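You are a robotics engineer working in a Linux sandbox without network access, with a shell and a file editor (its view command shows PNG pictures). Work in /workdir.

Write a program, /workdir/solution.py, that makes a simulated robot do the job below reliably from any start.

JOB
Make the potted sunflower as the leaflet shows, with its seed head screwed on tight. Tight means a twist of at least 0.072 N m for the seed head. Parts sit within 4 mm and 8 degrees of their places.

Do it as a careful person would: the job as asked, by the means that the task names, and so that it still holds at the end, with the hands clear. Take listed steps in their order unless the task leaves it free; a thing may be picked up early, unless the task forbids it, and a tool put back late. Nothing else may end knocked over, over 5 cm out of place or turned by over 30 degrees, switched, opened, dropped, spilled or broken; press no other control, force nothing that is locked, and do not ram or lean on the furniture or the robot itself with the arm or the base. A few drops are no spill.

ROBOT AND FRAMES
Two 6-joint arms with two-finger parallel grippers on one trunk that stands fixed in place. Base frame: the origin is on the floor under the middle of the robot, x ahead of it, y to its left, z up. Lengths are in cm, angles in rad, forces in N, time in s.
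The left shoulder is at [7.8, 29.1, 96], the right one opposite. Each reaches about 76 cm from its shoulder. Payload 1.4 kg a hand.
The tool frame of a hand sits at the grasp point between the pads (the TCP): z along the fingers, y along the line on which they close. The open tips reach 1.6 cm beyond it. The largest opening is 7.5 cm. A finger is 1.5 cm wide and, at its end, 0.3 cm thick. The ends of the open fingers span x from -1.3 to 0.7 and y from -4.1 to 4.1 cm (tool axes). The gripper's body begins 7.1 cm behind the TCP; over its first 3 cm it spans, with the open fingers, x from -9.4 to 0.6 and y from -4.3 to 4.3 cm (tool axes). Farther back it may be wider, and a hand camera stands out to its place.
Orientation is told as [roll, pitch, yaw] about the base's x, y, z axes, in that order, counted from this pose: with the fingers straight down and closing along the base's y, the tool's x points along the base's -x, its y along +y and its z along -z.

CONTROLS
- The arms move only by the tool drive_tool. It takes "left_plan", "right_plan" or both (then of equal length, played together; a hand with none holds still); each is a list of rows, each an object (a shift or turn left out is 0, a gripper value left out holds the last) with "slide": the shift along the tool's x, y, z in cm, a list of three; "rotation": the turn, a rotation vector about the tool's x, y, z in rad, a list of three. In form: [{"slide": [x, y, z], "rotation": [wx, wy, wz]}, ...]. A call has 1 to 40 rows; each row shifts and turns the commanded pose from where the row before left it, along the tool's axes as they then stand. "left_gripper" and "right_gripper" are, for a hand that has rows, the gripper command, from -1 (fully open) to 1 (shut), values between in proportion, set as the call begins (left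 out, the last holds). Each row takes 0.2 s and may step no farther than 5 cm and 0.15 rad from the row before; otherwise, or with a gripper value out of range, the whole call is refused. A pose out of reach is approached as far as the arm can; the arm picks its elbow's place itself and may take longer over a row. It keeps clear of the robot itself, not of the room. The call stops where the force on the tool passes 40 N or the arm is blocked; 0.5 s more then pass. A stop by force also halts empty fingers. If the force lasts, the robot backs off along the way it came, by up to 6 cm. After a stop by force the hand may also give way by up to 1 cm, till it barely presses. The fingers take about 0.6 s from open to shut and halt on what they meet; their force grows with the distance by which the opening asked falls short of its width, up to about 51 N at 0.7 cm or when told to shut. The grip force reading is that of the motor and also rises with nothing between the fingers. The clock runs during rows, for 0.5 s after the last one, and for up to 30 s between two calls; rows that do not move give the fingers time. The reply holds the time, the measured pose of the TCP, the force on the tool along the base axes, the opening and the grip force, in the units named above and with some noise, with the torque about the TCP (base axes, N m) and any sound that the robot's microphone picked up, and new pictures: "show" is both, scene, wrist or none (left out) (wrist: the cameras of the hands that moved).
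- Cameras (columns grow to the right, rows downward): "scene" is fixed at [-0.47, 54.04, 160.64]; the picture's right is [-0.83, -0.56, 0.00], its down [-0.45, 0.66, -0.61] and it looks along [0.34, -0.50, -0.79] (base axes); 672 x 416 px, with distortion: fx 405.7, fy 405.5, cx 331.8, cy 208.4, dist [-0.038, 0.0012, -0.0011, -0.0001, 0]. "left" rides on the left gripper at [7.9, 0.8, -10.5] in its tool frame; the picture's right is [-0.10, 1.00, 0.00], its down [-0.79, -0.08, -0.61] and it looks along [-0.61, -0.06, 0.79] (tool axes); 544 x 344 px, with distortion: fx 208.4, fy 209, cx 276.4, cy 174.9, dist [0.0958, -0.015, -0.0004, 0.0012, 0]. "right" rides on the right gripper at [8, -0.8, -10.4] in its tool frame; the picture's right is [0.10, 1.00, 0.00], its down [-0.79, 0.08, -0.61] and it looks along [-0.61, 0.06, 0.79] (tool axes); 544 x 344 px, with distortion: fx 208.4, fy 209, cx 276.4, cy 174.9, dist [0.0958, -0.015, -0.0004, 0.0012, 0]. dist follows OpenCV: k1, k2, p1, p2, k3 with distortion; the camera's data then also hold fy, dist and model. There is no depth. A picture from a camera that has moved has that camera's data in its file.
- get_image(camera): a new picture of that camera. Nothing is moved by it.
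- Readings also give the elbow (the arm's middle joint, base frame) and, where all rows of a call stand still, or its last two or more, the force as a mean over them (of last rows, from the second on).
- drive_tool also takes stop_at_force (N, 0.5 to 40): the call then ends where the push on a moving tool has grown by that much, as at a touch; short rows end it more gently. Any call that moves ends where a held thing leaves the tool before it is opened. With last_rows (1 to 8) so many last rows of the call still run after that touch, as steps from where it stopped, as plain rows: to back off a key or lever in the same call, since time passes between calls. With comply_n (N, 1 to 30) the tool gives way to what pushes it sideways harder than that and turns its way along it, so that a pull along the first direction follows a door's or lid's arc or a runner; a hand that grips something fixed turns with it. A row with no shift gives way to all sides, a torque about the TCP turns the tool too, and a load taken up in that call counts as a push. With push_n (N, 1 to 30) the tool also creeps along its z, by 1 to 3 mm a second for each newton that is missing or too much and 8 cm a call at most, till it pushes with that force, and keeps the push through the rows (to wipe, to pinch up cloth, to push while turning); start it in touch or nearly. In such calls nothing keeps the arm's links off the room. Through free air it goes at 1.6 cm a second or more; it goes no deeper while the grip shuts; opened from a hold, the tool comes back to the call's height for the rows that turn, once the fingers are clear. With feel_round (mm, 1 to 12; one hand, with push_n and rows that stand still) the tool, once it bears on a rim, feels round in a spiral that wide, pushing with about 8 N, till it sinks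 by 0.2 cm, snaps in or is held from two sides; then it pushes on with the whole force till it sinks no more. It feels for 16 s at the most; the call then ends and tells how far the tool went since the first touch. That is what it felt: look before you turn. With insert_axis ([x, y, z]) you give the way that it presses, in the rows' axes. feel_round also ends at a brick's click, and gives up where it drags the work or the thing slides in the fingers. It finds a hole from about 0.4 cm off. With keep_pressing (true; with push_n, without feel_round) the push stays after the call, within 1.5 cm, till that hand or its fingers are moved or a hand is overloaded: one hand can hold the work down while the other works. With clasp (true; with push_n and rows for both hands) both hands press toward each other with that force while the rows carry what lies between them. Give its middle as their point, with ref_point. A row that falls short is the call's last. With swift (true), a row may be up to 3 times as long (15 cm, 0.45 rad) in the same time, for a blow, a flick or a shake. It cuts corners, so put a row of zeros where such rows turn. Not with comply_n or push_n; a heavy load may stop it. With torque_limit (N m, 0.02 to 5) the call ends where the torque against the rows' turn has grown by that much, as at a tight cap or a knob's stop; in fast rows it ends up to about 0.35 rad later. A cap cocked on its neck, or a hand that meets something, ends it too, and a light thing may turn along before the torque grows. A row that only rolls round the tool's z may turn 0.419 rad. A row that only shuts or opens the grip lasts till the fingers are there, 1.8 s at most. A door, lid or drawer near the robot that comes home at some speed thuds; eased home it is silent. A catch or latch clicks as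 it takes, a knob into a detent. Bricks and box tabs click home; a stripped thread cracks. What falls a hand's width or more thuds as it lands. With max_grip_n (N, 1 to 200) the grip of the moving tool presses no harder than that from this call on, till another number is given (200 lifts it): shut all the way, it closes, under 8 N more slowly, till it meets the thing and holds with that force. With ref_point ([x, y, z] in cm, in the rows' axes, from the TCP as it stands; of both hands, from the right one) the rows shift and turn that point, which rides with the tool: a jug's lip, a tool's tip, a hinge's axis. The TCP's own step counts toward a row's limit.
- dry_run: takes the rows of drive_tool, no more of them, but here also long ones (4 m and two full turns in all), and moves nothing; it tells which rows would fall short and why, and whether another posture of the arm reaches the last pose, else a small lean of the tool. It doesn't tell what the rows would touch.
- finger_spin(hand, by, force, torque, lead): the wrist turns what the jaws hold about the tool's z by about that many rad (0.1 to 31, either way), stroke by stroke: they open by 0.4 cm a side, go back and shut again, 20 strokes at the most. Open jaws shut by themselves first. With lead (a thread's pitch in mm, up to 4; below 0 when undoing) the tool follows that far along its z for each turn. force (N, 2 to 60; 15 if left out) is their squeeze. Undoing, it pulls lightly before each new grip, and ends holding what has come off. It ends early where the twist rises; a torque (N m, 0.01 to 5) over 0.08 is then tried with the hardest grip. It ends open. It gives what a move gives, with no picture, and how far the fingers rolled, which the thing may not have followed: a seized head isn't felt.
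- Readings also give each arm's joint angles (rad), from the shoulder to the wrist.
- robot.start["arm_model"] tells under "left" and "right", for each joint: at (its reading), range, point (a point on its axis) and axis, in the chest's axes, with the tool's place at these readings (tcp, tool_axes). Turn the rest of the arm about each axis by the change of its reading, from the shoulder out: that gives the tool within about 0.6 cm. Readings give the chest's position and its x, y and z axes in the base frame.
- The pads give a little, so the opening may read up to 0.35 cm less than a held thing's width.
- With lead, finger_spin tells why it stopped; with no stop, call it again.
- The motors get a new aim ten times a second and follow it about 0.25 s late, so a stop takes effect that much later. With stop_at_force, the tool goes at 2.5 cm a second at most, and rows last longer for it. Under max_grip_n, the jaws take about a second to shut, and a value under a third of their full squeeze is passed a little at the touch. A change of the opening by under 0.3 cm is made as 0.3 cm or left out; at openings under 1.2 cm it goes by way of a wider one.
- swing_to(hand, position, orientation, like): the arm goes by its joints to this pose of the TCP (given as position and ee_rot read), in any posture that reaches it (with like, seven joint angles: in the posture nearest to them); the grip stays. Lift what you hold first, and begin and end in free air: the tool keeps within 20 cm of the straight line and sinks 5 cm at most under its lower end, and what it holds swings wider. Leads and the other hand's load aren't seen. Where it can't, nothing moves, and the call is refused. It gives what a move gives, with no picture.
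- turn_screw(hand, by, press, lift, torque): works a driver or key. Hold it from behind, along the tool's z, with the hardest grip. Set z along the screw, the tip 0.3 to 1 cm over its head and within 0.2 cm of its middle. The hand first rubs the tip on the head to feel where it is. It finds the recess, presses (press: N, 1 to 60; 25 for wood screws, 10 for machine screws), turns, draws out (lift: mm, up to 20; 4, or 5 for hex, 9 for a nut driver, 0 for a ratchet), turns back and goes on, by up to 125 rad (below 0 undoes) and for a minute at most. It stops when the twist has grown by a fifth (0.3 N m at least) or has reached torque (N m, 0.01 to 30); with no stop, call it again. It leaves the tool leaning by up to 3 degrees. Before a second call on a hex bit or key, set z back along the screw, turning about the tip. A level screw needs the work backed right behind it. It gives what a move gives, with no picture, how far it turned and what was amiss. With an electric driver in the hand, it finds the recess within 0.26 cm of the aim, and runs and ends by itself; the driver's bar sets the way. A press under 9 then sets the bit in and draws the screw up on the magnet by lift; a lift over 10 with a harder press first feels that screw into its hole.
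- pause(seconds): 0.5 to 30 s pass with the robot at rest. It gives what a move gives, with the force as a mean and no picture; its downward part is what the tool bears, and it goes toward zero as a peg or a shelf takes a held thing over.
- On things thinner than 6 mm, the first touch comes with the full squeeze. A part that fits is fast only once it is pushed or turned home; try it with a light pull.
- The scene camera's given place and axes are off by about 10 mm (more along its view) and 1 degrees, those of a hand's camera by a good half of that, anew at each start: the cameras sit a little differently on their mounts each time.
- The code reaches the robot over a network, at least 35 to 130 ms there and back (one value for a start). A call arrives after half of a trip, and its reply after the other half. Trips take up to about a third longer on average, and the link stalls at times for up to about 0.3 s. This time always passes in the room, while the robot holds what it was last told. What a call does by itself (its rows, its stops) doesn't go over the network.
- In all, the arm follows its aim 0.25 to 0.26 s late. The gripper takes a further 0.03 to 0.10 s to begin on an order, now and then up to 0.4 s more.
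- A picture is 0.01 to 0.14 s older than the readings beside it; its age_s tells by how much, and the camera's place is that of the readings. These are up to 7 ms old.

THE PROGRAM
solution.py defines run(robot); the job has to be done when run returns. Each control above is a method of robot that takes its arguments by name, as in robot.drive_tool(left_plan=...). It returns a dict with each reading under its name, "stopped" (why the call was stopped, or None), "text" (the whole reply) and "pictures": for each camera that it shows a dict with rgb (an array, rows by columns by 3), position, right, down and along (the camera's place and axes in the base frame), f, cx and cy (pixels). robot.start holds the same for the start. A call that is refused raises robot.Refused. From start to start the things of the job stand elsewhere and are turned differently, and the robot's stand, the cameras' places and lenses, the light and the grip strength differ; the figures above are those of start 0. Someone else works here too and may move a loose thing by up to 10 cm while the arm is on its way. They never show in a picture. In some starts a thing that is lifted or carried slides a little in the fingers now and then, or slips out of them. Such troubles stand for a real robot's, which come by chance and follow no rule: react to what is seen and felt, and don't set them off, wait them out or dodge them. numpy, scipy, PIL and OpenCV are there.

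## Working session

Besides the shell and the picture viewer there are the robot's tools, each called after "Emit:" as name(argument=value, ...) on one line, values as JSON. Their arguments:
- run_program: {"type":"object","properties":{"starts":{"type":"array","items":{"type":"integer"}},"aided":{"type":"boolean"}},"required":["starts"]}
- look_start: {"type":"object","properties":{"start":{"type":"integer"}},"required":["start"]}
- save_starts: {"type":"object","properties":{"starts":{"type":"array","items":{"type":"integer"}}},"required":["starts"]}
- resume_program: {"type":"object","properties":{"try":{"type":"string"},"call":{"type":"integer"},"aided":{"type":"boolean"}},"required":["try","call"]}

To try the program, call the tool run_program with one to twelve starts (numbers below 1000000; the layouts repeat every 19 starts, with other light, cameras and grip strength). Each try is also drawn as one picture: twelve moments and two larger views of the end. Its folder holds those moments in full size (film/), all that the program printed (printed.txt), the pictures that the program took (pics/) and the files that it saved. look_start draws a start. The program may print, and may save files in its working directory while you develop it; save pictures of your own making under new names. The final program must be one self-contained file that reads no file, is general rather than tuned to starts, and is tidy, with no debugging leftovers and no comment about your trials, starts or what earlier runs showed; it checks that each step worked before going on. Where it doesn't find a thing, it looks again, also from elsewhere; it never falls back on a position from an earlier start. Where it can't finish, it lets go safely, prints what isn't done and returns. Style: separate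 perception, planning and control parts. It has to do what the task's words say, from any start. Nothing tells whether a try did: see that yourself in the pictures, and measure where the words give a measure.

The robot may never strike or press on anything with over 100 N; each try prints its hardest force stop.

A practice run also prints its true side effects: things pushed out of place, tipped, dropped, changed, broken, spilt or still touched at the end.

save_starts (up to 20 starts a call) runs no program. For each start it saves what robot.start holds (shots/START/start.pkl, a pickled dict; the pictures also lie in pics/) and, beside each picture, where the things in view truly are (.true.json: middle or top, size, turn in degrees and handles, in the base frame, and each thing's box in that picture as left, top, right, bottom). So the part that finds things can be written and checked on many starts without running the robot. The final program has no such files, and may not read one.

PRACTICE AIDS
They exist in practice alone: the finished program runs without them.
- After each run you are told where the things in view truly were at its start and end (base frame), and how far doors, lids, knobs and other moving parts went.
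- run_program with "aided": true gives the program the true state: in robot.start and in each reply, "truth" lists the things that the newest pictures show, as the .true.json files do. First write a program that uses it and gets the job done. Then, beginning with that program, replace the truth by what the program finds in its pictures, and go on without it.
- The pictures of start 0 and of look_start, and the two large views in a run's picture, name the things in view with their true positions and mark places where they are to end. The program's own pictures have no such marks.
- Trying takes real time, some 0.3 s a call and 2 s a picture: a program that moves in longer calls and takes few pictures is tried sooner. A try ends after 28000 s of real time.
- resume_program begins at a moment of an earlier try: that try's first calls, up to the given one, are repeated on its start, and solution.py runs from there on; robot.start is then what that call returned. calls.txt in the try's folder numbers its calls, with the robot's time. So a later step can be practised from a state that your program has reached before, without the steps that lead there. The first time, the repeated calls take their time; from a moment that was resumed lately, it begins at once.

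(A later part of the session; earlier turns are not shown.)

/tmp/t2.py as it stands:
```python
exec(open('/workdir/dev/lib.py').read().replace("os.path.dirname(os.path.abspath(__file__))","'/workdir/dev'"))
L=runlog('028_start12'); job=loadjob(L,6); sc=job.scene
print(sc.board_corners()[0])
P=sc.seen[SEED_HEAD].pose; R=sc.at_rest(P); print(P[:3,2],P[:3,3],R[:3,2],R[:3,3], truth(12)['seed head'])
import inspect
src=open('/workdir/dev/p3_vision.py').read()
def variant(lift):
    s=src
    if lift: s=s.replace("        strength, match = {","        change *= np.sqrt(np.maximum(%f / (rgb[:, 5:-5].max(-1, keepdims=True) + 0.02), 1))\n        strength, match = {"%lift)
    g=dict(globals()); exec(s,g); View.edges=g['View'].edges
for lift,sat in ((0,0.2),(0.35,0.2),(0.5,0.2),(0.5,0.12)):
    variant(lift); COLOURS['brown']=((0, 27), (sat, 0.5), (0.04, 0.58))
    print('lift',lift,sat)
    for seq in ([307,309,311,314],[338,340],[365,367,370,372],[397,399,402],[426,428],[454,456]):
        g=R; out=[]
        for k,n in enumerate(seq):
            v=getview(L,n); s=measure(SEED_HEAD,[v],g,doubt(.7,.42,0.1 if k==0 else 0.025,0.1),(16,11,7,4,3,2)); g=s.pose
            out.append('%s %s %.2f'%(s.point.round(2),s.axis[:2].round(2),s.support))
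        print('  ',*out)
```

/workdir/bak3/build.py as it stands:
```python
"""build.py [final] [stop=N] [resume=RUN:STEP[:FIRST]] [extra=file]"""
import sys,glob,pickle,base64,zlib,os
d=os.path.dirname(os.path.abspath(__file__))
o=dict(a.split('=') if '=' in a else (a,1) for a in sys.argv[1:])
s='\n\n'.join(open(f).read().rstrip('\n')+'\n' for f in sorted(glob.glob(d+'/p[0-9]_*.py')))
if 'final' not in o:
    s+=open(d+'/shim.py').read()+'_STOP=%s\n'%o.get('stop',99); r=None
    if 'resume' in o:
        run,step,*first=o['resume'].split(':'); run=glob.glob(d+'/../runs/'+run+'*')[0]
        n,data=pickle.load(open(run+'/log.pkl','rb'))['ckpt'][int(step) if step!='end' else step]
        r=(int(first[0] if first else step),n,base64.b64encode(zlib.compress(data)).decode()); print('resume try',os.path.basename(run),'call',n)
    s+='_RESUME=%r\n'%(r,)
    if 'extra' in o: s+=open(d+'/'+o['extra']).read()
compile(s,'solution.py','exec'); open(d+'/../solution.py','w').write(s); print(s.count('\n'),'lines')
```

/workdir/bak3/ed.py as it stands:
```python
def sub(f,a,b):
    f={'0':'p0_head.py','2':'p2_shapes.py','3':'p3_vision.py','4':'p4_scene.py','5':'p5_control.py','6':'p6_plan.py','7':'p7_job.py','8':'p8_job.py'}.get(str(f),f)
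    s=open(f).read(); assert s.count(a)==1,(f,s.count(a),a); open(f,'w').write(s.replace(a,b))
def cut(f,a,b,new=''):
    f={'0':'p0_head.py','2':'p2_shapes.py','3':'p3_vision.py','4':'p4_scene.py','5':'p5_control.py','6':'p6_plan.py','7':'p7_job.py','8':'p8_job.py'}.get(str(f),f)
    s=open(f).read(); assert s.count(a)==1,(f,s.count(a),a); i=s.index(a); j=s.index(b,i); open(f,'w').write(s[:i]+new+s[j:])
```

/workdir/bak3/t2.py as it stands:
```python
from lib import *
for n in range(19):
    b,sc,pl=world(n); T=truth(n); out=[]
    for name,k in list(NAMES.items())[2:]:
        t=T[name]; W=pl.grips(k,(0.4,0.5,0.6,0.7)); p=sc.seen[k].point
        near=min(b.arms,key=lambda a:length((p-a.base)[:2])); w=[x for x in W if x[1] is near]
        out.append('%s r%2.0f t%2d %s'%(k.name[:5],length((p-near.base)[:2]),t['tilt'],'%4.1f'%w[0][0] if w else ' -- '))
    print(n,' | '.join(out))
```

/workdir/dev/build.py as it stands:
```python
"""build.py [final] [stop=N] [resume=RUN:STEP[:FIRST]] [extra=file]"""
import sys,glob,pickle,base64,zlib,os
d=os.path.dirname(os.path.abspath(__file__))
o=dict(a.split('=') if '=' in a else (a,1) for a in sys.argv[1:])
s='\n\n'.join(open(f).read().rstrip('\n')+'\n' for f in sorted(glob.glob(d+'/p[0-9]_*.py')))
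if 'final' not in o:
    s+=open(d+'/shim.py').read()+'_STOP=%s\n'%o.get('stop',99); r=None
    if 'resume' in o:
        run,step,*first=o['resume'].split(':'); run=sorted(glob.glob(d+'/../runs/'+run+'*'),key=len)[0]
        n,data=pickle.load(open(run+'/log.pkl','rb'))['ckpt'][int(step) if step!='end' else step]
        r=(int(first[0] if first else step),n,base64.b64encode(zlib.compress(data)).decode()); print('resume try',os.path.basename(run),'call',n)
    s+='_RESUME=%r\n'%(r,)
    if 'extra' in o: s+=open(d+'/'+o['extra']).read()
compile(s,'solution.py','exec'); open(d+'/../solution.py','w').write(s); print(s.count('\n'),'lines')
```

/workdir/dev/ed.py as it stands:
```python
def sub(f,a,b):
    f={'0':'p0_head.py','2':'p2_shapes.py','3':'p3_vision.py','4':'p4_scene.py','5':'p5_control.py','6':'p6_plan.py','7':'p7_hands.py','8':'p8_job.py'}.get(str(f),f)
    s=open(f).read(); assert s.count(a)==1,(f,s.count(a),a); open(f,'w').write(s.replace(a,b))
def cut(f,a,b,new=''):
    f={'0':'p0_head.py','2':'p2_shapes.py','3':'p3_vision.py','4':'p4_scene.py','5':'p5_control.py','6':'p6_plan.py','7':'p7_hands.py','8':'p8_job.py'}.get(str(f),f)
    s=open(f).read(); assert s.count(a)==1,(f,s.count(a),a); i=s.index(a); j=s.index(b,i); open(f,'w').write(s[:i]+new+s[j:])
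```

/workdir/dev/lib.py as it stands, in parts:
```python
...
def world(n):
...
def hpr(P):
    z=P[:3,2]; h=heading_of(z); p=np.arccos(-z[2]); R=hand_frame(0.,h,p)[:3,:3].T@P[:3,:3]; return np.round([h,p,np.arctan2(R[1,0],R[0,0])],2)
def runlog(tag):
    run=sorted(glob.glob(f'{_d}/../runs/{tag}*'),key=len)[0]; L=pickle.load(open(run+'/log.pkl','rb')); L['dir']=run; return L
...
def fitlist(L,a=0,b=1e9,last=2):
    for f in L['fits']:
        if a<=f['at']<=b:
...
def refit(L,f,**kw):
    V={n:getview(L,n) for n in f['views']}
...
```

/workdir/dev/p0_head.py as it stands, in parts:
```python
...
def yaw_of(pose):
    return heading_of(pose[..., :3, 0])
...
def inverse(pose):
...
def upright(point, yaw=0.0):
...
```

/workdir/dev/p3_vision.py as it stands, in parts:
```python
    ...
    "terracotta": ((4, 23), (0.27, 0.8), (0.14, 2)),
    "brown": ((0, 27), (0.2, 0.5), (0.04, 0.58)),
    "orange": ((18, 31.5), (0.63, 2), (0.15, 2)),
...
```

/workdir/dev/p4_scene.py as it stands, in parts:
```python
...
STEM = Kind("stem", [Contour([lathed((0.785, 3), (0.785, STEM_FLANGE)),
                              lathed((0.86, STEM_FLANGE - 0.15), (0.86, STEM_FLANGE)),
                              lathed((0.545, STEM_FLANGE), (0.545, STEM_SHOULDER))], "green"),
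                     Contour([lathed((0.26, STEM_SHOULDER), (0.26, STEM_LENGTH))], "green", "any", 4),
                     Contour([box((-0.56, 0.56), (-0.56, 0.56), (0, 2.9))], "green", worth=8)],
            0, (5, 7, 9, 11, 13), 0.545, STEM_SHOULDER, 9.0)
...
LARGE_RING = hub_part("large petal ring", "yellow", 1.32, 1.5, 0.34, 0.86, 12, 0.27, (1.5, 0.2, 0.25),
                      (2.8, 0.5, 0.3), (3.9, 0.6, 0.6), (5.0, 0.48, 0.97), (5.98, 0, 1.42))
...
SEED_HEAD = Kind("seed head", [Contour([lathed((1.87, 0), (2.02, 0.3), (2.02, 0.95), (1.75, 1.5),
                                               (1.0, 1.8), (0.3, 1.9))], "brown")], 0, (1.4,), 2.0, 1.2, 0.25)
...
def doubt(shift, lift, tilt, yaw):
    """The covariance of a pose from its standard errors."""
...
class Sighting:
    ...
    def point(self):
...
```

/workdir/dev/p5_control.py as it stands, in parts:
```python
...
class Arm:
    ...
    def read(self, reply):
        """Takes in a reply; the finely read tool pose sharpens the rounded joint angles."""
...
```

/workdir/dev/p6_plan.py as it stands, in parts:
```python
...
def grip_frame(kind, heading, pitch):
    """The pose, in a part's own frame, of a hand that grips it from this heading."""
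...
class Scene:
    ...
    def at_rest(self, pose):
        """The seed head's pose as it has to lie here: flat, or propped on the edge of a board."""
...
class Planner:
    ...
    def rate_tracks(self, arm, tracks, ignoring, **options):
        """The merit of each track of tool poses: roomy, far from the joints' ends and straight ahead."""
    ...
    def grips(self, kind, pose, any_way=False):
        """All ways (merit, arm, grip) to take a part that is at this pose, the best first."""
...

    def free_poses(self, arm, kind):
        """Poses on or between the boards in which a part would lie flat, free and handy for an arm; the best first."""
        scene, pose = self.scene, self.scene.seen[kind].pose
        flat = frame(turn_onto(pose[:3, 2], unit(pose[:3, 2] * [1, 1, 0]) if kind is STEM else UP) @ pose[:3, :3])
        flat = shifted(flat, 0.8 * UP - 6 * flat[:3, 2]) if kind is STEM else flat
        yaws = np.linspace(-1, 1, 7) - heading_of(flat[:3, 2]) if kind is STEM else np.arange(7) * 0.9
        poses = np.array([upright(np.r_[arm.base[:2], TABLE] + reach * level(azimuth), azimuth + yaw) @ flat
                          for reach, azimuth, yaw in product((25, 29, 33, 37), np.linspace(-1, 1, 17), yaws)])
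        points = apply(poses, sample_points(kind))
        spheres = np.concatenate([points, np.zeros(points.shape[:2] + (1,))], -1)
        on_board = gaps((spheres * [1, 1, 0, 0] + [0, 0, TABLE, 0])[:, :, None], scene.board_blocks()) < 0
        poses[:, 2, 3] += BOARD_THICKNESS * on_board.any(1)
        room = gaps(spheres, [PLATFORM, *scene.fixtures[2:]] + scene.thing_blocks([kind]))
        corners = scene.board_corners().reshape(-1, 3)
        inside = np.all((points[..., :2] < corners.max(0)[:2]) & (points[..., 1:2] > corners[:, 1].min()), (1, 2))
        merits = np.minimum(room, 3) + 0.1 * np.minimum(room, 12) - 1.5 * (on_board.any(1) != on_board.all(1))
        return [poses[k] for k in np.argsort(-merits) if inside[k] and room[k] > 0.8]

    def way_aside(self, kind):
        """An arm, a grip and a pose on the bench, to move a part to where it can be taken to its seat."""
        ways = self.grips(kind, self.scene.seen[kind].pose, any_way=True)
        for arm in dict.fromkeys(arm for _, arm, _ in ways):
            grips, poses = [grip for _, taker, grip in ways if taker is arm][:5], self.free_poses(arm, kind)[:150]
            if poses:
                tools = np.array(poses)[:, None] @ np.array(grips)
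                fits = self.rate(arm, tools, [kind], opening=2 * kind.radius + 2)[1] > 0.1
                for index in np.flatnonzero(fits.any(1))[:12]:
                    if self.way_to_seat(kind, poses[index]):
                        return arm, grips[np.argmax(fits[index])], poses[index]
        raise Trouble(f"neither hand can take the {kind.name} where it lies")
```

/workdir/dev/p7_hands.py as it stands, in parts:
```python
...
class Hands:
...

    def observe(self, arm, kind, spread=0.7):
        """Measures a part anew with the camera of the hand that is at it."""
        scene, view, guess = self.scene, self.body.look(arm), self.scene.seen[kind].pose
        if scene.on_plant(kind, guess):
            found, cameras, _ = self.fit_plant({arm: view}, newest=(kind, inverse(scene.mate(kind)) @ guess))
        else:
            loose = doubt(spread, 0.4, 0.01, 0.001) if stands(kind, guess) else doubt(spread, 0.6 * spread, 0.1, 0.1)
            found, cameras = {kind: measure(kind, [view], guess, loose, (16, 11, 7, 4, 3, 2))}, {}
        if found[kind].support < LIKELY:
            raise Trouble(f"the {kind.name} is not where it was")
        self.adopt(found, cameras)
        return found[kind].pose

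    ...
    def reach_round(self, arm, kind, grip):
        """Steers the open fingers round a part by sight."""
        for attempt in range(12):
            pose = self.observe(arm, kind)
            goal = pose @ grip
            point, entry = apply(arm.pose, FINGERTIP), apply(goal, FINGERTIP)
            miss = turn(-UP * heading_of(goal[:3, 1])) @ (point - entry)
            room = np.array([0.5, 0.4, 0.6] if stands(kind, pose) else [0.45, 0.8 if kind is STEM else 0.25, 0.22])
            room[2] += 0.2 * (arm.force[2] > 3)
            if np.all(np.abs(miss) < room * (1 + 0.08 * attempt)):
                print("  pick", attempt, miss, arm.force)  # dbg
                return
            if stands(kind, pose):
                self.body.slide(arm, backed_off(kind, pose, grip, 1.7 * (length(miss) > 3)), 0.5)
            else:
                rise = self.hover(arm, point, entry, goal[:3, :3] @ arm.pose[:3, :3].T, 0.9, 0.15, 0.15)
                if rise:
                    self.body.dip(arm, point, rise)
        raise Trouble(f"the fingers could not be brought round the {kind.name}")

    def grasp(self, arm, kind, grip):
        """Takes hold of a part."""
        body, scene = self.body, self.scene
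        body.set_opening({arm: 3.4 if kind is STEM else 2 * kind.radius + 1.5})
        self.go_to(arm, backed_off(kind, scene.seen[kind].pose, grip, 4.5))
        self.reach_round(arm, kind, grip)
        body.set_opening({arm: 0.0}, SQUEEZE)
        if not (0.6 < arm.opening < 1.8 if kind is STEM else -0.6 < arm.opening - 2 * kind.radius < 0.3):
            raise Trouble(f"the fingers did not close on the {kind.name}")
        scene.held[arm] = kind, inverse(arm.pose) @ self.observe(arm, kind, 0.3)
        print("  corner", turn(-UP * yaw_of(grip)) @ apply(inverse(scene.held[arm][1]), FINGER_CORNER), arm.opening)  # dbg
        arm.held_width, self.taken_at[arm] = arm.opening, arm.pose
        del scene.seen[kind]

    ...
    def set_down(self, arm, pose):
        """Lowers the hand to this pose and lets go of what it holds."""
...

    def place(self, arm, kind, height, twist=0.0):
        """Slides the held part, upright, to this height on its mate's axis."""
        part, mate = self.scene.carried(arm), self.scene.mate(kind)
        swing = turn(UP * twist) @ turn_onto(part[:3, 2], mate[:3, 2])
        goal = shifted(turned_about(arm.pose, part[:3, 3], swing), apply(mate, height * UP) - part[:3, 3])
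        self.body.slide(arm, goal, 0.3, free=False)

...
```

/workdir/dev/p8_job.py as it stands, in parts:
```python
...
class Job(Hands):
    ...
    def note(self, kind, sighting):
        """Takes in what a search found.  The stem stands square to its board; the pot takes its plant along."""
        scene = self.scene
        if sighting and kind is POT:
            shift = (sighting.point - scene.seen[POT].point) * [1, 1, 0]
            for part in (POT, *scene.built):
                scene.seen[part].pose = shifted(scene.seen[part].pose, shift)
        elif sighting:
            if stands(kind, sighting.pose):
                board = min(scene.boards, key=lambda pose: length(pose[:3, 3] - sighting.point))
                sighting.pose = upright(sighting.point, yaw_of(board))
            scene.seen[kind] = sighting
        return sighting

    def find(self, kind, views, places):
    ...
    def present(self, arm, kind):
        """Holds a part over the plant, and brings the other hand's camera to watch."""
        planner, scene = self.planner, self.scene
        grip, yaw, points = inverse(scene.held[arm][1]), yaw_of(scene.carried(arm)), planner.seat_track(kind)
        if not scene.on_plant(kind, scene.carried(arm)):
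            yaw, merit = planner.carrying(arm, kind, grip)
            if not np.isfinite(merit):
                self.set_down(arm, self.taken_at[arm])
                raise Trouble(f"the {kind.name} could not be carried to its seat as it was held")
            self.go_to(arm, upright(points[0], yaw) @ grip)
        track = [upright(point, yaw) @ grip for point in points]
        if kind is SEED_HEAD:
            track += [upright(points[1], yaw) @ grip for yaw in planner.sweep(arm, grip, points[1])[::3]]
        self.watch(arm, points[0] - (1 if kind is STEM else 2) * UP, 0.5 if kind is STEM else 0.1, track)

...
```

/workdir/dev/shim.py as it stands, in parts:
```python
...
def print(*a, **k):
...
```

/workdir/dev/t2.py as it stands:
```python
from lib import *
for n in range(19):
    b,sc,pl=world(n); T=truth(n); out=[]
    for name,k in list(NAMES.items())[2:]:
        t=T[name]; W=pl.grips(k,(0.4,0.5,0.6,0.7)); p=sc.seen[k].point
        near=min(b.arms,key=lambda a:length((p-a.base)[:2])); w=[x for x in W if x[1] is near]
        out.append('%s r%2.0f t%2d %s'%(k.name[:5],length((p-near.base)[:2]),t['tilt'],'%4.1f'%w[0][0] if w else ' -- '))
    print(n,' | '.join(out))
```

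```bash
cd /workdir/dev && sed -i 's/for lift,sat in .*/for lift,sat in ((0,0.12),(0,0.09),(0.3,0.12)):/; s/.replace("os.path.dirname(os.path.abspath(__file__))","'"'"'\/workdir\/dev'"'"'")//' /tmp/t2.py && python3 /tmp/t2.py | tail -21; cat > /tmp/t4.py <<'EOF'
exec(open('/workdir/dev/lib.py').read())
L=runlog('028_start18')
for f in [f for f in L['fits'] if f['at']==253][:2]:
    for slack in (1,4):
        r,c=refit(L,f,slack=slack); print(f['reaches'][0],slack,[(k.name[:5],s.point.round(1),round(s.support,2)) for k,s in r.items()],[ (a-b)[:3,3].round(2) for a,b in zip(c.values(),f['cameras'])])
fitlist(L,240,300)
EOF
python3 /tmp/t4.py
```

```text
lift 0 0.12
   [27.78 20.   75.17] [-0.31  0.04] 0.81 [27.63 19.99 75.35] [-0.33  0.01] 0.61 [27.67 20.04 75.37] [-0.34 -0.01] 0.66 [27.83 19.9  75.28] [-0.36 -0.01] 0.72
   [27.63 19.96 75.18] [-0.32  0.07] 0.87 [27.69 19.99 75.32] [-0.33  0.02] 0.50
   [27.72 20.04 75.15] [-0.36  0.04] 0.77 [27.65 20.04 75.16] [-0.36  0.02] 0.82 [27.99 20.19 75.16] [-0.36 -0.03] 0.67 [27.79 19.83 75.3 ] [-0.37 -0.03] 0.59
   [27.79 20.   75.23] [-0.33  0.06] 0.88 [27.68 20.09 75.36] [-0.34  0.02] 0.57 [27.95 20.1  75.35] [-0.35 -0.02] 0.61
   [27.58 19.82 75.  ] [-0.34  0.02] 0.87 [27.6  19.92 75.34] [-0.35  0.01] 0.69
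   [27.66 19.92 75.21] [-0.35  0.03] 0.82 [27.55 19.84 75.27] [-0.35  0.  ] 0.61
lift 0 0.09
   [27.78 20.   75.17] [-0.31  0.04] 0.81 [27.63 19.99 75.35] [-0.33  0.01] 0.62 [27.65 20.02 75.38] [-0.34 -0.01] 0.65 [27.83 19.9  75.28] [-0.36 -0.01] 0.72
   [27.63 19.96 75.18] [-0.32  0.07] 0.87 [27.67 19.97 75.33] [-0.33  0.02] 0.51
   [27.71 20.05 75.15] [-0.35  0.04] 0.77 [27.65 20.04 75.16] [-0.35  0.01] 0.83 [27.97 20.17 75.17] [-0.36 -0.02] 0.67 [27.78 19.82 75.31] [-0.37 -0.03] 0.60
   [27.78 20.01 75.23] [-0.33  0.05] 0.86 [27.68 20.08 75.35] [-0.34  0.01] 0.58 [27.94 20.09 75.35] [-0.35 -0.02] 0.61
   [27.59 19.82 75.  ] [-0.34  0.02] 0.87 [27.6  19.92 75.34] [-0.35  0.01] 0.70
   [27.66 19.92 75.21] [-0.35  0.03] 0.83 [27.55 19.84 75.27] [-0.35  0.  ] 0.60
lift 0.3 0.12
   [27.78 20.02 75.14] [-0.32  0.03] 0.89 [27.66 20.05 75.29] [-0.34 -0.  ] 0.70 [27.73 20.17 75.32] [-0.35 -0.02] 0.72 [27.86 19.97 75.25] [-0.38 -0.03] 0.78
   [27.62 19.96 75.16] [-0.33  0.07] 0.91 [27.67 19.96 75.29] [-0.35  0.01] 0.67
   [27.71 20.08 75.11] [-0.35  0.04] 0.88 [27.64 20.04 75.14] [-0.36  0.02] 0.89 [28.   20.24 75.11] [-0.37 -0.03] 0.80 [27.81 19.91 75.26] [-0.38 -0.03] 0.68
   [27.77 20.   75.24] [-0.34  0.05] 0.93 [27.75 20.24 75.28] [-0.34  0.03] 0.62 [27.95 20.1  75.32] [-0.36 -0.01] 0.71
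   [27.58 19.83 75.  ] [-0.35  0.01] 0.91 [27.63 20.01 75.28] [-0.36  0.  ] 0.78
   [27.66 19.93 75.2 ] [-0.36  0.03] 0.86 [27.56 19.88 75.23] [-0.36  0.  ] 0.71
16 1 [('pot', array([40.5, -0.1, 75. ]), np.float64(0.9)), ('stem', array([40.5, -0. , 80.6]), np.float64(0.61)), ('leaf ', array([40.8, -0.1, 89.2]), np.float64(0.53)), ('calyx', array([ 41.5,  -0.3, 102. ]), np.float64(0.87))] [array([ 0.49, -0.06, -0.32]), array([-0.38, -1.36,  0.19])]
16 4 [('pot', array([40.5, -0.1, 75. ]), np.float64(0.87)), ('stem', array([40.5, -0.1, 80.6]), np.float64(0.6)), ('leaf ', array([40.9, -0.1, 89.2]), np.float64(0.52)), ('calyx', array([ 41.5,  -0.4, 102.1]), np.float64(0.86))] [array([ 0.53, -0.09, -0.25]), array([-0.33, -1.51,  0.33])]
30 1 [('pot', array([40.5,  0.8, 75. ]), np.float64(0.91)), ('stem', array([40.5,  0.8, 80.6]), np.float64(0.6)), ('leaf ', array([40.9,  0.7, 89.2]), np.float64(0.51)), ('calyx', array([ 41.4,   0.5, 102.1]), np.float64(0.87))] [array([ 0.42,  0.52, -0.27]), array([-0.42, -0.74,  0.18])]
30 4 [('pot', array([40.6,  0.5, 75. ]), np.float64(0.94)), ('stem', array([40.6,  0.6, 80.6]), np.float64(0.6)), ('leaf ', array([40.9,  0.5, 89.2]), np.float64(0.5)), ('calyx', array([ 41.4,   0.4, 102.2]), np.float64(0.86))] [array([ 0.48,  0.48, -0.21]), array([-0.55, -1.12,  0.2 ])]
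241 CALYX [30.67 10.33 75.24] [ 0.102 -0.191] 0.96 [ 0. -0.  0.]
243 CALYX [30.64 10.22 75.22] [ 0.097 -0.196] 0.95 [0. 0. 0.]
246 CALYX [30.57 10.27 75.23] [-0.038 -0.215] 0.90 [ 0. -0. -0.]
248 CALYX [30.73 10.26 75.27] [-0.049 -0.213] 0.91 [-0.  0. -0.]
253 STEM [40.52 -0.03 80.61] [ 0.036 -0.006] 0.61 CALYX [ 41.48  -0.28 102.01] [-0.005  0.016] 0.87 [ 0.49 -0.06 -0.32] [-0.38 -1.36  0.19]
253 STEM [40.53  0.84 80.61] [ 0.036 -0.014] 0.60 CALYX [ 41.38   0.46 102.07] [0.005 0.005] 0.87 [ 0.42  0.52 -0.27] [-0.42 -0.74  0.18]
253 STEM [40.54  0.86 80.6 ] [ 0.036 -0.014] 0.60 CALYX [ 41.38   0.49 102.08] [0.006 0.004] 0.86 [ 0.42  0.53 -0.25] [-0.43 -0.76  0.17]
253 STEM [40.44  0.7  80.6 ] [0.047 0.004] 0.57 CALYX [ 41.4    0.63 102.13] [0.009 0.004] 0.84 [ 0.48  0.67 -0.28] [-0.47 -0.87  0.11]
253 STEM [40.45  0.64 80.59] [0.046 0.007] 0.57 CALYX [ 41.38   0.73 102.33] [0.01  0.004] 0.85 [ 0.53  0.8  -0.11] [-0.54 -1.01  0.11]
253 STEM [40.74  0.77 80.6 ] [0.011 0.007] 0.54 CALYX [ 41.56   0.56 102.14] [-0.011  0.013] 0.86 [ 0.52  0.71 -0.23] [-0.57 -0.94  0.13]
253 STEM [40.8   0.79 80.61] [0.008 0.002] 0.57 CALYX [ 41.53   0.49 102.1 ] [-0.011  0.013] 0.88 [ 0.46  0.64 -0.28] [-0.52 -0.86  0.17]
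253 STEM [40.75  0.76 80.61] [ 0.015 -0.001] 0.59 CALYX [ 41.43   0.51 102.06] [0.004 0.006] 0.87 [ 0.42  0.61 -0.34] [-0.46 -0.83  0.14]
253 STEM [40.56  0.79 80.61] [ 0.03  -0.014] 0.60 CALYX [ 41.39   0.37 102.02] [-0.006  0.01 ] 0.89 [ 0.38  0.5  -0.3 ] [-0.39 -0.71  0.17]
262 POT [40.71 -0.02 74.65] [-0.008 -0.002] 0.80 [-0.  0.  0.] [ 0.08 -0.02  0.05] [-0.02 -0.05 -0.03]
262 POT [48.63  2.24 75.03] [ 0.001 -0.   ] 0.03 [-0.  0.  0.] [-0.02  0.01 -0.  ] [ 0.02 -0.08 -0.01]
267 STEM [40.68  0.06 80.61] [ 0.028 -0.004] 0.81 CALYX [34.41 -4.16 97.21] [-0.29  0.26] 0.85 [ 0.42 -0.08 -0.1 ] [0.33 0.16 0.21]
273 STEM [40.7   0.04 80.6 ] [ 0.034 -0.013] 0.71 CALYX [ 41.89  -0.07 102.18] [-0.007  0.017] 0.91 [ 0.44 -0.15  0.07] [ 0.34 -0.16  0.55]
276 STEM [40.72  0.04 80.6 ] [ 0.033 -0.013] 0.73 CALYX [ 41.36   0.01 101.59] [ 0.032 -0.017] 0.93 [ 0.01  0.03 -0.  ] [ 0.01 -0.03  0.02]
279 STEM [40.71  0.04 80.6 ] [ 0.035 -0.012] 0.71 CALYX [ 41.56  -0.11 100.93] [ 0.043 -0.019] 0.93 [-0.05 -0.04  0.  ] [ 0.01  0.01 -0.01]
283 STEM [40.7   0.06 80.6 ] [ 0.035 -0.011] 0.69 CALYX [ 41.29  -0.18 101.38] [ 0.052 -0.006] 0.92 [-0.02 -0.05 -0.02] [-0.03 -0.03  0.01]
286 STEM [40.7   0.04 80.6 ] [ 0.036 -0.011] 0.73 CALYX [ 41.37  -0.25 101.08] [ 0.055 -0.011] 0.93 [0.02 0.01 0.01] [ 0.02  0.04 -0.  ]
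289 STEM [40.7   0.06 80.6 ] [ 0.033 -0.01 ] 0.73 CALYX [ 41.24  -0.17 101.01] [ 0.06  -0.012] 0.92 [-0.06 -0.02 -0.02] [-0.01  0.01  0.  ]
293 STEM [40.71  0.05 80.6 ] [ 0.034 -0.011] 0.65 CALYX [ 41.33  -0.13 101.21] [ 0.053 -0.015] 0.92 [ 0.   -0.01  0.01] [-0.01  0.01 -0.  ]
296 STEM [40.72  0.05 80.6 ] [ 0.034 -0.009] 0.71 CALYX [ 41.25  -0.01 101.23] [ 0.059 -0.017] 0.92 [0.   0.04 0.  ] [-0.04 -0.1   0.03]
299 STEM [40.73  0.06 80.61] [ 0.041 -0.009] 0.71 CALYX [41.46 -0.07 99.37] [ 0.087 -0.037] 0.90 [ 0.11  0.06 -0.01] [0.04 0.11 0.01]
```

```bash
cd /workdir/dev && cat > /tmp/e3.py <<'EOF'
import sys; sys.path.insert(0,'/workdir/dev')
from ed import *
sub(3,'"brown": ((0, 27), (0.2, 0.5)','"brown": ((0, 27), (0.12, 0.5)')
sub(8,'''                sighting.pose = upright(sighting.point, yaw_of(board))
''','''                sighting.pose = upright(sighting.point, yaw_of(board))
            elif kind is SEED_HEAD:
                sighting.pose = scene.at_rest(sighting.pose)
''')
sub(8,'''"""Takes in what a search found.  The stem stands square to its board; the pot takes its plant along."""''',
'''"""Takes in what a search found, with what is known of how things rest; the pot takes its plant along."""''')
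sub(7,'def observe(self, arm, kind, spread=0.7):','def observe(self, arm, kind, spread, tilt):')
sub(7,'doubt(spread, 0.6 * spread, 0.1, 0.1)','doubt(spread, 0.6 * spread, tilt, 0.1)')
sub(7,'pose = self.observe(arm, kind)\n','pose = self.observe(arm, kind, 0.7, 0.03 if attempt and kind is SEED_HEAD else 0.1)\n')
sub(7,'self.observe(arm, kind, 0.3)','self.observe(arm, kind, 0.3, 0.1)')
sub(6,'''    def free_poses(self, arm, kind):
        """Poses on or between the boards in which a part would lie flat, free and handy for an arm; the best first."""
        scene, pose = self.scene, self.scene.seen[kind].pose
''','''    def free_poses(self, arm, kind, pose):
        """Poses on or between the boards in which a part would lie flat, free and handy for an arm; the best first."""
        scene = self.scene
''')
sub(6,'''        ways = self.grips(kind, self.scene.seen[kind].pose, any_way=True)
''','''        pose = self.scene.seen[kind].pose
        ways = self.grips(kind, pose, any_way=True)
''')
sub(6,'self.free_poses(arm, kind)[:150]','self.free_poses(arm, kind, pose)[:150]')
sub(6,'''    def way_aside(self, kind):''','''    def way_down(self, arm):
        """The pose of a hand that lays what it holds flat on a free place, or None."""
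        kind, pose = self.scene.held[arm]
        tools = np.array(self.free_poses(arm, kind, arm.pose @ pose)[:300]).reshape(-1, 4, 4) @ inverse(pose)
        merits = self.rate_tracks(arm, tools[:, None], [], loaded=False, opening=2 * kind.radius + 2)
        return tools[np.argmax(merits - 0.01 * np.arange(len(tools)))] if np.isfinite(merits).any() else None

    def way_aside(self, kind):''')
sub(7,'''    def place(self, arm, kind, height, twist=0.0):''','''    def put_away(self, arm):
        """Lays what a hand holds on a free place, or else where it was taken from."""
        pose = self.planner.way_down(arm)
        self.set_down(arm, self.taken_at[arm] if pose is None else pose)

    def place(self, arm, kind, height, twist=0.0):''')
sub(8,'self.set_down(arm, self.taken_at[arm])','self.put_away(arm)')
EOF
python3 /tmp/e3.py && cat > /tmp/t5.py <<'EOF'
exec(open('/workdir/dev/lib.py').read())
for n in (0,5,12):
  for kind in (SEED_HEAD,LARGE_RING,STEM):
    b,sc,pl=world(n)
    for arm in b.arms:
        for pitch in (0.1,0.9):
            sc.held={arm:(kind,inverse(grip_frame(kind,0.0,pitch)))}; s=sc.seen.pop(kind,None)
            t=time.time(); T=pl.way_down(arm); print(n,kind.name,arm.name,pitch,None if T is None else (T[:3,3].round(1),hpr(T)),round(time.time()-t,1))
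EOF
python3 /tmp/t5.py
```

```text
0 seed head left 0.1 (array([32.9, 10.6, 76.9]), array([-0.48,  0.1 ,  0.  ])) 0.1
0 seed head left 0.9 (array([32.1,  5.4, 76.7]), array([-0.6,  0.9,  0. ])) 0.1
0 seed head right 0.1 (array([29.8, -1.5, 76.9]), array([ 0.72,  0.1 , -0.  ])) 0.1
0 seed head right 0.9 (array([29.8, -2.7, 76.7]), array([ 1.62,  0.9 , -0.  ])) 0.1
0 large petal ring left 0.1 (array([33.3,  4.6, 77.5]), array([-0.6,  0.1, -0. ])) 0.1
0 large petal ring left 0.9 (array([32.2,  5.4, 77.3]), array([-0.6,  0.9,  0. ])) 0.1
0 large petal ring right 0.1 (array([29.9, -1.5, 77.5]), array([ 0.72,  0.1 , -0.  ])) 0.1
0 large petal ring right 0.9 (array([29.8, -2.7, 77.3]), array([ 1.62,  0.9 , -0.  ])) 0.1
0 stem left 0.1 None 0.1
0 stem left 0.9 (array([25. ,  8.5, 76.5]), array([1.72, 0.67, 3.14])) 0.1
0 stem right 0.1 None 0.1
0 stem right 0.9 (array([ 27.5, -11.1,  76.5]), array([-1.85,  0.67, -3.14])) 0.1
5 seed head left 0.1 (array([26.1, -1.3, 76.9]), array([-0.85,  0.1 , -0.  ])) 0.1
5 seed head left 0.9 None 0.1
5 seed head right 0.1 (array([27.3, -4.6, 76.9]), array([0.73, 0.1 , 0.  ])) 0.1
5 seed head right 0.9 (array([26.2,  0. , 76.7]), array([1.75, 0.9 , 0.  ])) 0.1
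5 large petal ring left 0.1 (array([35. , 26.4, 77.5]), array([ 0.02,  0.1 , -0.  ])) 0.1
5 large petal ring left 0.9 (array([34.1, 27.2, 77.3]), array([-0.86,  0.9 , -0.  ])) 0.1
5 large petal ring right 0.1 (array([27.3, -4.5, 77.5]), array([0.73, 0.1 , 0.  ])) 0.1
5 large petal ring right 0.9 (array([ 34. , -13.6,  77.3]), array([-0.53,  0.9 , -0.  ])) 0.1
5 stem left 0.1 None 0.1
5 stem left 0.9 None 0.1
5 stem right 0.1 None 0.1
5 stem right 0.9 (array([24.9, -7.4, 76.5]), array([-2.27,  0.67,  3.14])) 0.1
12 seed head left 0.1 (array([30.3,  7.4, 76.9]), array([-0.6,  0.1, -0. ])) 0.1
12 seed head left 0.9 (array([32.2,  5.4, 76.7]), array([-0.6,  0.9,  0. ])) 0.1
12 seed head right 0.1 (array([33.2, -4.7, 76.9]), array([ 0.6,  0.1, -0. ])) 0.1
12 seed head right 0.9 (array([32.1, -5.4, 76.7]), array([0.6, 0.9, 0. ])) 0.1
12 large petal ring left 0.1 (array([29.9,  1.4, 77.5]), array([-0.73,  0.1 ,  0.  ])) 0.1
12 large petal ring left 0.9 (array([32.2,  5.4, 77.3]), array([-0.6,  0.9,  0. ])) 0.1
12 large petal ring right 0.1 (array([33.3, -4.6, 77.5]), array([ 0.6,  0.1, -0. ])) 0.1
12 large petal ring right 0.9 (array([32.2, -5.4, 77.3]), array([0.6, 0.9, 0. ])) 0.1
12 stem left 0.1 None 0.1
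12 stem left 0.9 (array([23.6,  6.6, 76.5]), array([ 1.93,  0.67, -3.14])) 0.1
12 stem right 0.1 None 0.1
12 stem right 0.9 (array([25. , -8.5, 76.5]), array([-1.72,  0.67, -3.14])) 0.1
```

```bash
cd /workdir/dev && python3 build.py
```

```text
2052 lines
```

Emit:
run_program(starts=[5,7,20,31,34], aided=true)

```text
start 5: the program ran to its end; ended at 634 s after 400 calls; force stops 0; side effects: sun heart is still touched; picture: runs/029_start5/film.png
truly, at the start (base frame, cm): plaster-filled flower pot middle [43.0, -4.0, 79.4], turned 20.0 degrees; sunflower stem middle [38.0, -39.6, 85.6], turned -83.0 degrees; leaf pair middle [30.0, -30.2, 76.9], turned 178.0 degrees; calyx middle [24.4, 19.4, 76.4], turned -32.0 degrees; large petal ring middle [37.3, 28.3, 76.7], turned 175.0 degrees; small petal ring middle [23.1, -21.0, 76.6], turned 107.0 degrees; seed head middle [26.1, 5.7, 76.4], turned -126.0 degrees; petal board middle [33.3, 20.5, 75.7], turned -90.0 degrees; stem board middle [32.4, -31.2, 76.7], turned -83.0 degrees; sunflower leaflet middle [63.6, -4.9, 87.0], turned -86.0 degrees; green floral tape roll middle [51.0, 34.5, 75.6], turned -90.0 degrees
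truly, at the end (base frame, cm): plaster-filled flower pot middle [39.3, -2.0, 79.4], turned 19.0 degrees; sunflower stem middle [39.5, -2.1, 90.4], turned 19.0 degrees; leaf pair middle [39.4, -2.1, 90.2], turned 177.0 degrees; calyx middle [39.6, -2.2, 95.7], turned -77.0 degrees; large petal ring middle [39.7, -2.2, 97.1], turned 137.0 degrees; small petal ring middle [39.6, -2.1, 98.6], turned 155.0 degrees; seed head middle [39.7, -2.2, 100.5], turned -151.0 degrees; sunflower leaflet middle [63.6, -4.9, 87.0], turned -86.0 degrees; petal board middle [34.3, 21.3, 75.7], turned -88.0 degrees; stem board middle [32.4, -31.2, 76.7], turned -83.0 degrees; green floral tape roll middle [51.0, 34.5, 75.6], turned -90.0 degrees
Trying again: the fingers did not close on the seed head.
solution.py:1875: RuntimeWarning: Mean of empty slice.
  start = yaws.mean() + wrap(yaw_of(head) - yaws.mean())
  ret = ret.dtype.type(ret / rcount)
END IndexError: index -1 is out of bounds for axis 0 with size 0 ['olution.py", line 1895, in add', 'n.py", line 1865, in thread_on', 'y", line 1876, in start_thread']
END ['step 5 done: call 306 clock [480.4] cpu 7'] []

start 7: the program ran to its end; ended at 1099 s after 581 calls; force stops 0; side effects: sun heart on the floor; picture: runs/029_start7/film.png
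truly, at the start (base frame, cm): plaster-filled flower pot middle [61.1, 2.6, 79.4], turned -83.0 degrees; sunflower stem middle [50.9, -36.4, 85.6], turned -99.0 degrees; leaf pair middle [38.7, -37.1, 76.9], turned -126.0 degrees; calyx middle [56.9, 14.0, 76.4], turned 93.0 degrees; large petal ring middle [47.6, 38.4, 76.6], turned 96.0 degrees; small petal ring middle [45.7, -14.0, 76.6], turned -109.0 degrees; seed head middle [38.9, 11.3, 76.6], turned -100.0 degrees; petal board middle [48.3, 25.5, 75.7], turned -90.0 degrees; stem board middle [47.9, -26.8, 76.7], turned -99.0 degrees
truly, at the end (base frame, cm): plaster-filled flower pot middle [43.1, -0.5, 79.4], turned -81.0 degrees; sunflower stem middle [43.0, -0.6, 90.4], turned -81.0 degrees; leaf pair middle [43.0, -0.5, 90.2], turned -79.0 degrees; calyx middle [43.0, -0.6, 95.7], turned 79.0 degrees; large petal ring middle [43.0, -0.5, 97.1], turned 41.0 degrees; small petal ring middle [43.0, -0.5, 98.6], turned -85.0 degrees; seed head middle [40.5, 22.0, 0.9], turned 3.0 degrees; stem board middle [47.9, -26.8, 76.7], turned -99.0 degrees; sunflower leaflet middle [80.1, 0.6, 87.0], turned -96.0 degrees; petal board middle [48.3, 25.5, 75.7], turned -90.0 degrees
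truly, parts that move: glue gun switch turns from -12 (shut) to 12 (open) degrees: 12 at the start, 12 to 12 on the way, 12 at the end
  ~ 365 heard: thud
  ! 366 None ["left hand out of reach, approached as far as the arm can: row 6 (row 6: the arm would meet the robot's body; short by 0.6 cm and 0.0 rad)"]
Trying again: the seed head is not where it was.
Trying again: the seed head is nowhere to be seen.
Trying again: the seed head is nowhere to be seen.
Trying again: the seed head is nowhere to be seen.
Trying again: the seed head is nowhere to be seen.
Trying again: the seed head is nowhere to be seen.
END <run_path>.Trouble: it kept going wrong with the seed head ['olution.py", line 2042, in run', 'on.py", line 1960, in <lambda>', 'ion.py", line 1957, in persist']
END ['step 5 done: call 347 clock [527.3] cpu 6'] []

start 20: the program ran to its end; ended at 769 s after 316 calls; force stops 0; side effects: sun leaves on the floor; picture: runs/029_start20/film.png
truly, at the start (base frame, cm): plaster-filled flower pot middle [55.5, 7.5, 79.4], turned 14.0 degrees; sunflower stem middle [54.0, -25.0, 85.6], turned -87.0 degrees; leaf pair middle [39.2, -27.3, 76.7], turned -59.0 degrees; calyx middle [37.2, 34.0, 76.2], turned 30.0 degrees; large petal ring middle [50.3, 32.1, 76.7], turned 103.0 degrees; small petal ring middle [53.9, -18.3, 76.6], turned 0.0 degrees; seed head middle [37.2, 18.7, 76.6], turned -43.0 degrees; petal board middle [47.3, 30.4, 75.7], turned -90.0 degrees; glue gun plug middle [35.8, -50.0, 60.0], turned -90.0 degrees; stem board middle [49.1, -16.3, 76.7], turned -87.0 degrees
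truly, at the end (base frame, cm): plaster-filled flower pot middle [42.8, 4.6, 79.4], turned 16.0 degrees; sunflower stem middle [42.8, 4.6, 90.4], turned -76.0 degrees; leaf pair middle [32.2, -28.3, 1.1], turned -155.0 degrees; calyx middle [37.2, 34.0, 76.2], turned 30.0 degrees; large petal ring middle [50.3, 32.1, 76.7], turned 103.0 degrees; small petal ring middle [53.9, -18.3, 76.6], turned 0.0 degrees; seed head middle [37.2, 18.7, 76.6], turned -43.0 degrees; stem board middle [49.1, -16.3, 76.7], turned -87.0 degrees; sunflower leaflet middle [81.1, 5.4, 87.0], turned -91.0 degrees
  ~ 106 heard: thud, thud
Trying again: the leaf pair could not be carried to its seat as it was held.
Trying again: the leaf pair is nowhere to be seen.
Trying again: the leaf pair is nowhere to be seen.
Trying again: the leaf pair is nowhere to be seen.
Trying again: the leaf pair is nowhere to be seen.
Trying again: the leaf pair is nowhere to be seen.
END <run_path>.Trouble: it kept going wrong with the leaf pair ['olution.py", line 2042, in run', 'on.py", line 1960, in <lambda>', 'ion.py", line 1957, in persist']
END ['step 1 done: call 87 clock [160.1] cpu 5'] []

start 31: the program ran to its end; ended at 1263 s after 734 calls; force stops 0; side effects: none; picture: runs/029_start31/film.png
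truly, at the start (base frame, cm): plaster-filled flower pot middle [49.2, 3.8, 79.4], turned 4.0 degrees; sunflower stem middle [46.1, -33.2, 85.6], turned -84.0 degrees; leaf pair middle [27.5, -27.6, 76.1], turned -101.0 degrees; calyx middle [29.0, 29.9, 76.4], turned 92.0 degrees; large petal ring middle [41.8, 38.9, 76.6], turned 83.0 degrees; small petal ring middle [45.3, -23.8, 76.6], turned -69.0 degrees; seed head middle [27.5, 20.0, 76.7], turned -47.0 degrees; petal board middle [37.5, 25.9, 75.7], turned -91.0 degrees; stem board middle [40.8, -24.7, 76.7], turned -84.0 degrees; green floral tape roll middle [56.0, 39.5, 75.6], turned -90.0 degrees
truly, at the end (base frame, cm): plaster-filled flower pot middle [40.8, 0.0, 79.4], turned 2.0 degrees; sunflower stem middle [40.8, 0.0, 90.4], turned -1.0 degrees; leaf pair middle [40.8, 0.0, 90.2], turned -133.0 degrees; calyx middle [40.8, 0.0, 95.7], turned 88.0 degrees; large petal ring middle [40.8, 0.0, 97.1], turned 104.0 degrees; small petal ring middle [40.8, 0.0, 98.6], turned -137.0 degrees; seed head middle [40.8, 0.0, 100.2], turned 99.0 degrees; petal board middle [37.5, 25.9, 75.7], turned -91.0 degrees; stem board middle [40.8, -24.7, 76.7], turned -84.0 degrees; green floral tape roll middle [56.0, 39.5, 75.6], turned -90.0 degrees; spare glue stick middle [52.5, 52.0, 75.3], turned -86.0 degrees
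truly, parts that move: desk lamp switch slides from 0 (shut) to 2 (open) mm: -0 at the start, -0 to -0 on the way, -0 at the end
Trying again: the fingers could not be brought round the leaf pair.
  ! 402 None ["right hand out of reach, approached as far as the arm can: row 7 (row 7: the arm would meet the robot's body; short by 0.5 cm and 0.035 rad)"]
Trying again: the seed head is not where it was.
Trying again: the seed head is not where it was.
  ! 434 stopped in row 2 (right hand): the arm was blocked (arm near the robot's body); the commanded pose is now the measured one []
  ! 435 None ["right hand out of reach, approached as far as the arm can: row 1 (row 1: the arm would meet the robot's body; short by 0.8 cm and 0.017 rad)"]
Trying again: the right arm was stopped on its way.
  ! 436 None ["right hand out of reach, approached as far as the arm can: row 1 (row 1: the arm would meet the robot's body; short by 3.0 cm and 0.14 rad)"]
  ! 462 None ["right hand out of reach, approached as far as the arm can: row 7 (row 7: the arm would meet the robot's body; short by 0.4 cm and 0.017 rad)"]
Trying again: the seed head is not where it was.
  ! 530 None ["right hand out of reach, approached as far as the arm can: row 3 (row 3: the arm would meet the robot's body; short by 0.6 cm and 0.017 rad)"]
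END ['step 7 done: call 734 clock [1263.1] cpu 21'] ['tight 11 [0.23] 0.05 -0.03724272504564041']

start 34: the program ran to its end; ended at 821 s after 522 calls; force stops 0; side effects: none; picture: runs/029_start34/film.png
truly, at the start (base frame, cm): plaster-filled flower pot middle [51.1, -3.2, 79.4], turned -54.0 degrees; sunflower stem middle [40.3, -41.4, 85.6], turned -95.0 degrees; leaf pair middle [29.1, -42.5, 76.9], turned 164.0 degrees; calyx middle [45.3, 11.9, 76.4], turned -112.0 degrees; large petal ring middle [35.4, 34.4, 76.5], turned 147.0 degrees; small petal ring middle [45.0, -29.0, 76.6], turned 100.0 degrees; seed head middle [34.5, 8.2, 76.7], turned -46.0 degrees; petal board middle [37.3, 20.2, 75.7], turned -89.0 degrees; stem board middle [36.7, -32.1, 76.7], turned -95.0 degrees
truly, at the end (base frame, cm): plaster-filled flower pot middle [34.7, -6.3, 79.4], turned -54.0 degrees; sunflower stem middle [34.7, -6.3, 90.4], turned -58.0 degrees; leaf pair middle [34.7, -6.2, 90.2], turned -111.0 degrees; calyx middle [34.7, -6.3, 95.7], turned -119.0 degrees; large petal ring middle [34.7, -6.3, 97.1], turned 82.0 degrees; small petal ring middle [34.7, -6.3, 98.6], turned 137.0 degrees; seed head middle [34.7, -6.3, 100.2], turned -85.0 degrees; stem board middle [36.7, -32.1, 76.7], turned -95.0 degrees; petal board middle [37.3, 20.2, 75.7], turned -89.0 degrees; green floral tape roll middle [56.0, 34.5, 75.6], turned -90.0 degrees; spare glue stick middle [52.5, 47.0, 75.3], turned -86.0 degrees; pliers middle [59.8, 44.8, 75.8], turned -80.0 degrees
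END ['step 7 done: call 522 clock [820.5] cpu 11'] ['tight 10 [0.02 0.1  0.17] 0.03 0.08638060950001503']
```

```bash
cd /workdir/runs && grep -n -A14 "step 5 done" 029_start7/out.txt | cut -c1-170; grep -A14 "step 1 done" 029_start20/out.txt | cut -c1-170;  grep -A30 "step 5 done" 029_start5/out.txt | cut -c1-170
```

```text
93:step 5 done: call 347 clock [527.3] cpu 6
94-aside seed head left [34.1  22.82 75.  ] [-0.  0.  1.]
95-line 350 [ 1.62 -1.09] 4.37 [-0.03 -0.09 -0.04]
96-line 352 [ 0.25 -0.23] 1.53 [-0.01  0.01  0.06]
97-line 354 [ 0.17 -0.12] 0.89 [-0.01  0.    0.08]
98-line 356 [ 0.08 -0.04] 0.98 [-0.    0.    0.07]
99-  pick 4 [0.01 0.02 0.13] [-0.8 -0.6  0.8]
100-  corner [ 0.25 -0.02  0.33] 3.89
101-  ~ 365 heard: thud
102-  ! 366 None ["left hand out of reach, approached as far as the arm can: row 6 (row 6: the arm would meet the robot's body; short by 0.6 cm and 0.0 rad)"]
103-take seed head left 0.5
104-Trying again: the seed head is not where it was.
105-search pot [([42.7, -0.3, 75.0], 0.0, 0.81)]
106-search seed head [([44.9, 5.8, 75.7], 0.05, 0.27), ([44.9, 5.7, 75.8], 0.05, 0.27), ([44.8, 5.8, 75.8], 0.11, 0.26)]
107-search seed head [([44.9, 5.8, 75.7], 0.05, 0.27), ([44.9, 5.7, 75.8], 0.05, 0.27), ([44.8, 5.8, 75.8], 0.11, 0.26)]
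step 1 done: call 87 clock [160.1] cpu 5
take leaf pair right 0.6
line 90 [2.31 0.55] 3.85 [-0.01 -0.01 -0.02]
line 92 [-0.24  0.06] 1.36 [ 0.02 -0.01  0.03]
line 96 [-0.14 -0.03] 1.16 [ 0.02 -0.03  0.03]
  pick 3 [0.08 0.01 0.1 ] [-0.6  0.6  1.2]
  corner [0.2  0.01 0.73] 2.07
  ~ 106 heard: thud, thud
Trying again: the leaf pair could not be carried to its seat as it was held.
search pot [([42.8, 4.6, 74.8], 0.01, 0.81), ([51.0, 4.5, 75.0], 0.0, 0.03)]
search leaf pair [([63.2, 41.1, 75.9], 0.24, 0.3), ([62.6, 41.5, 75.8], 0.48, 0.21), ([62.6, 42.1, 75.1], 0.31, 0.2)]
search leaf pair [([63.2, 41.1, 75.9], 0.24, 0.3), ([62.6, 41.5, 75.8], 0.48, 0.21), ([62.6, 42.1, 75.1], 0.31, 0.2)]
search leaf pair [([64.8, 41.2, 75.4], 0.2, 0.25), ([65.2, 41.3, 75.3], 0.18, 0.25), ([65.2, 41.2, 75.5], 0.21, 0.24)]
search leaf pair [([64.9, 42.1, 75.0], 0.3, 0.44), ([65.0, 42.2, 74.9], 0.21, 0.34), ([64.9, 42.1, 75.1], 0.17, 0.31)]
search leaf pair [([64.3, 42.0, 75.2], 0.31, 0.37), ([64.6, 41.9, 75.1], 0.33, 0.31), ([65.0, 41.9, 74.9], 0.33, 0.31)]
step 5 done: call 306 clock [480.4] cpu 7
take seed head right 0.5
line 309 [0.82 2.36] 3.97 [-0.27  0.   -0.  ]
line 311 [-0.13 -1.22] 1.2 [ 0.03  0.01 -0.  ]
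line 313 [0.02 0.05] 1.59 [ 0.03 -0.   -0.01]
line 316 [0.06 0.15] 0.96 [ 0.07 -0.01 -0.03]
line 319 [0.16 0.82] 1.24 [ 0.07 -0.03 -0.04]
line 321 [ 0.05 -0.56] 1.32 [ 0.04 -0.    0.  ]
line 323 [0.06 0.92] 1.71 [-0.   -0.01 -0.01]
line 325 [-0.1  -0.24] 2.17 [-0.01 -0.01 -0.01]
line 327 [0.01 0.12] 1.01 [-0.01 -0.02 -0.02]
  pick 9 [0.1  0.06 0.08] [-0.9  0.6  1.9]
Trying again: the fingers did not close on the seed head.
search pot [([39.0, -2.0, 74.8], 0.01, 0.88), ([46.8, -1.7, 75.0], 0.0, 0.04)]
search seed head [([24.4, 5.0, 74.9], 0.17, 0.82), ([52.7, 50.8, 75.6], 0.78, 0.68), ([52.5, 50.6, 75.8], 0.72, 0.6)]
take seed head right 0.5
line 355 [0.68 2.25] 4.45 [-0.17  0.    0.02]
line 357 [ 0.   -0.72] 1.29 [ 0.01  0.   -0.03]
line 359 [0.02 0.02] 1.37 [ 0.01 -0.01  0.01]
  pick 3 [ 0.04 -0.01  0.07] [-0.9 -1.   3. ]
  corner [ 0.21 -0.02  0.3 ] 3.84
line 369 [-0.56 -0.28] 2.23 [-0.16  0.05 -0.  ]
line 372 [-0.09 -0.12] 1.61 [-0.02 -0.   -0.  ]
line 376 [-0.03 -0.09] 0.74 [-0.02 -0.05  0.  ]
line 385 [ 0.08 -0.07] 0.34 [-0.01 -0.06  0.  ]
line 393 [0.02 0.03] 0.12 [-0.01 -0.07  0.  ]
line 397 [0.   0.03] 0.7 [-0.01 -0.05  0.  ]
dip 19.6 [ 0.    0.02 18.97] [-1.2 -1.5  1.2]
Traceback (most recent call last):
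  File "solution.py", line 2042, in run
    t = _time.process_time(); step()
```

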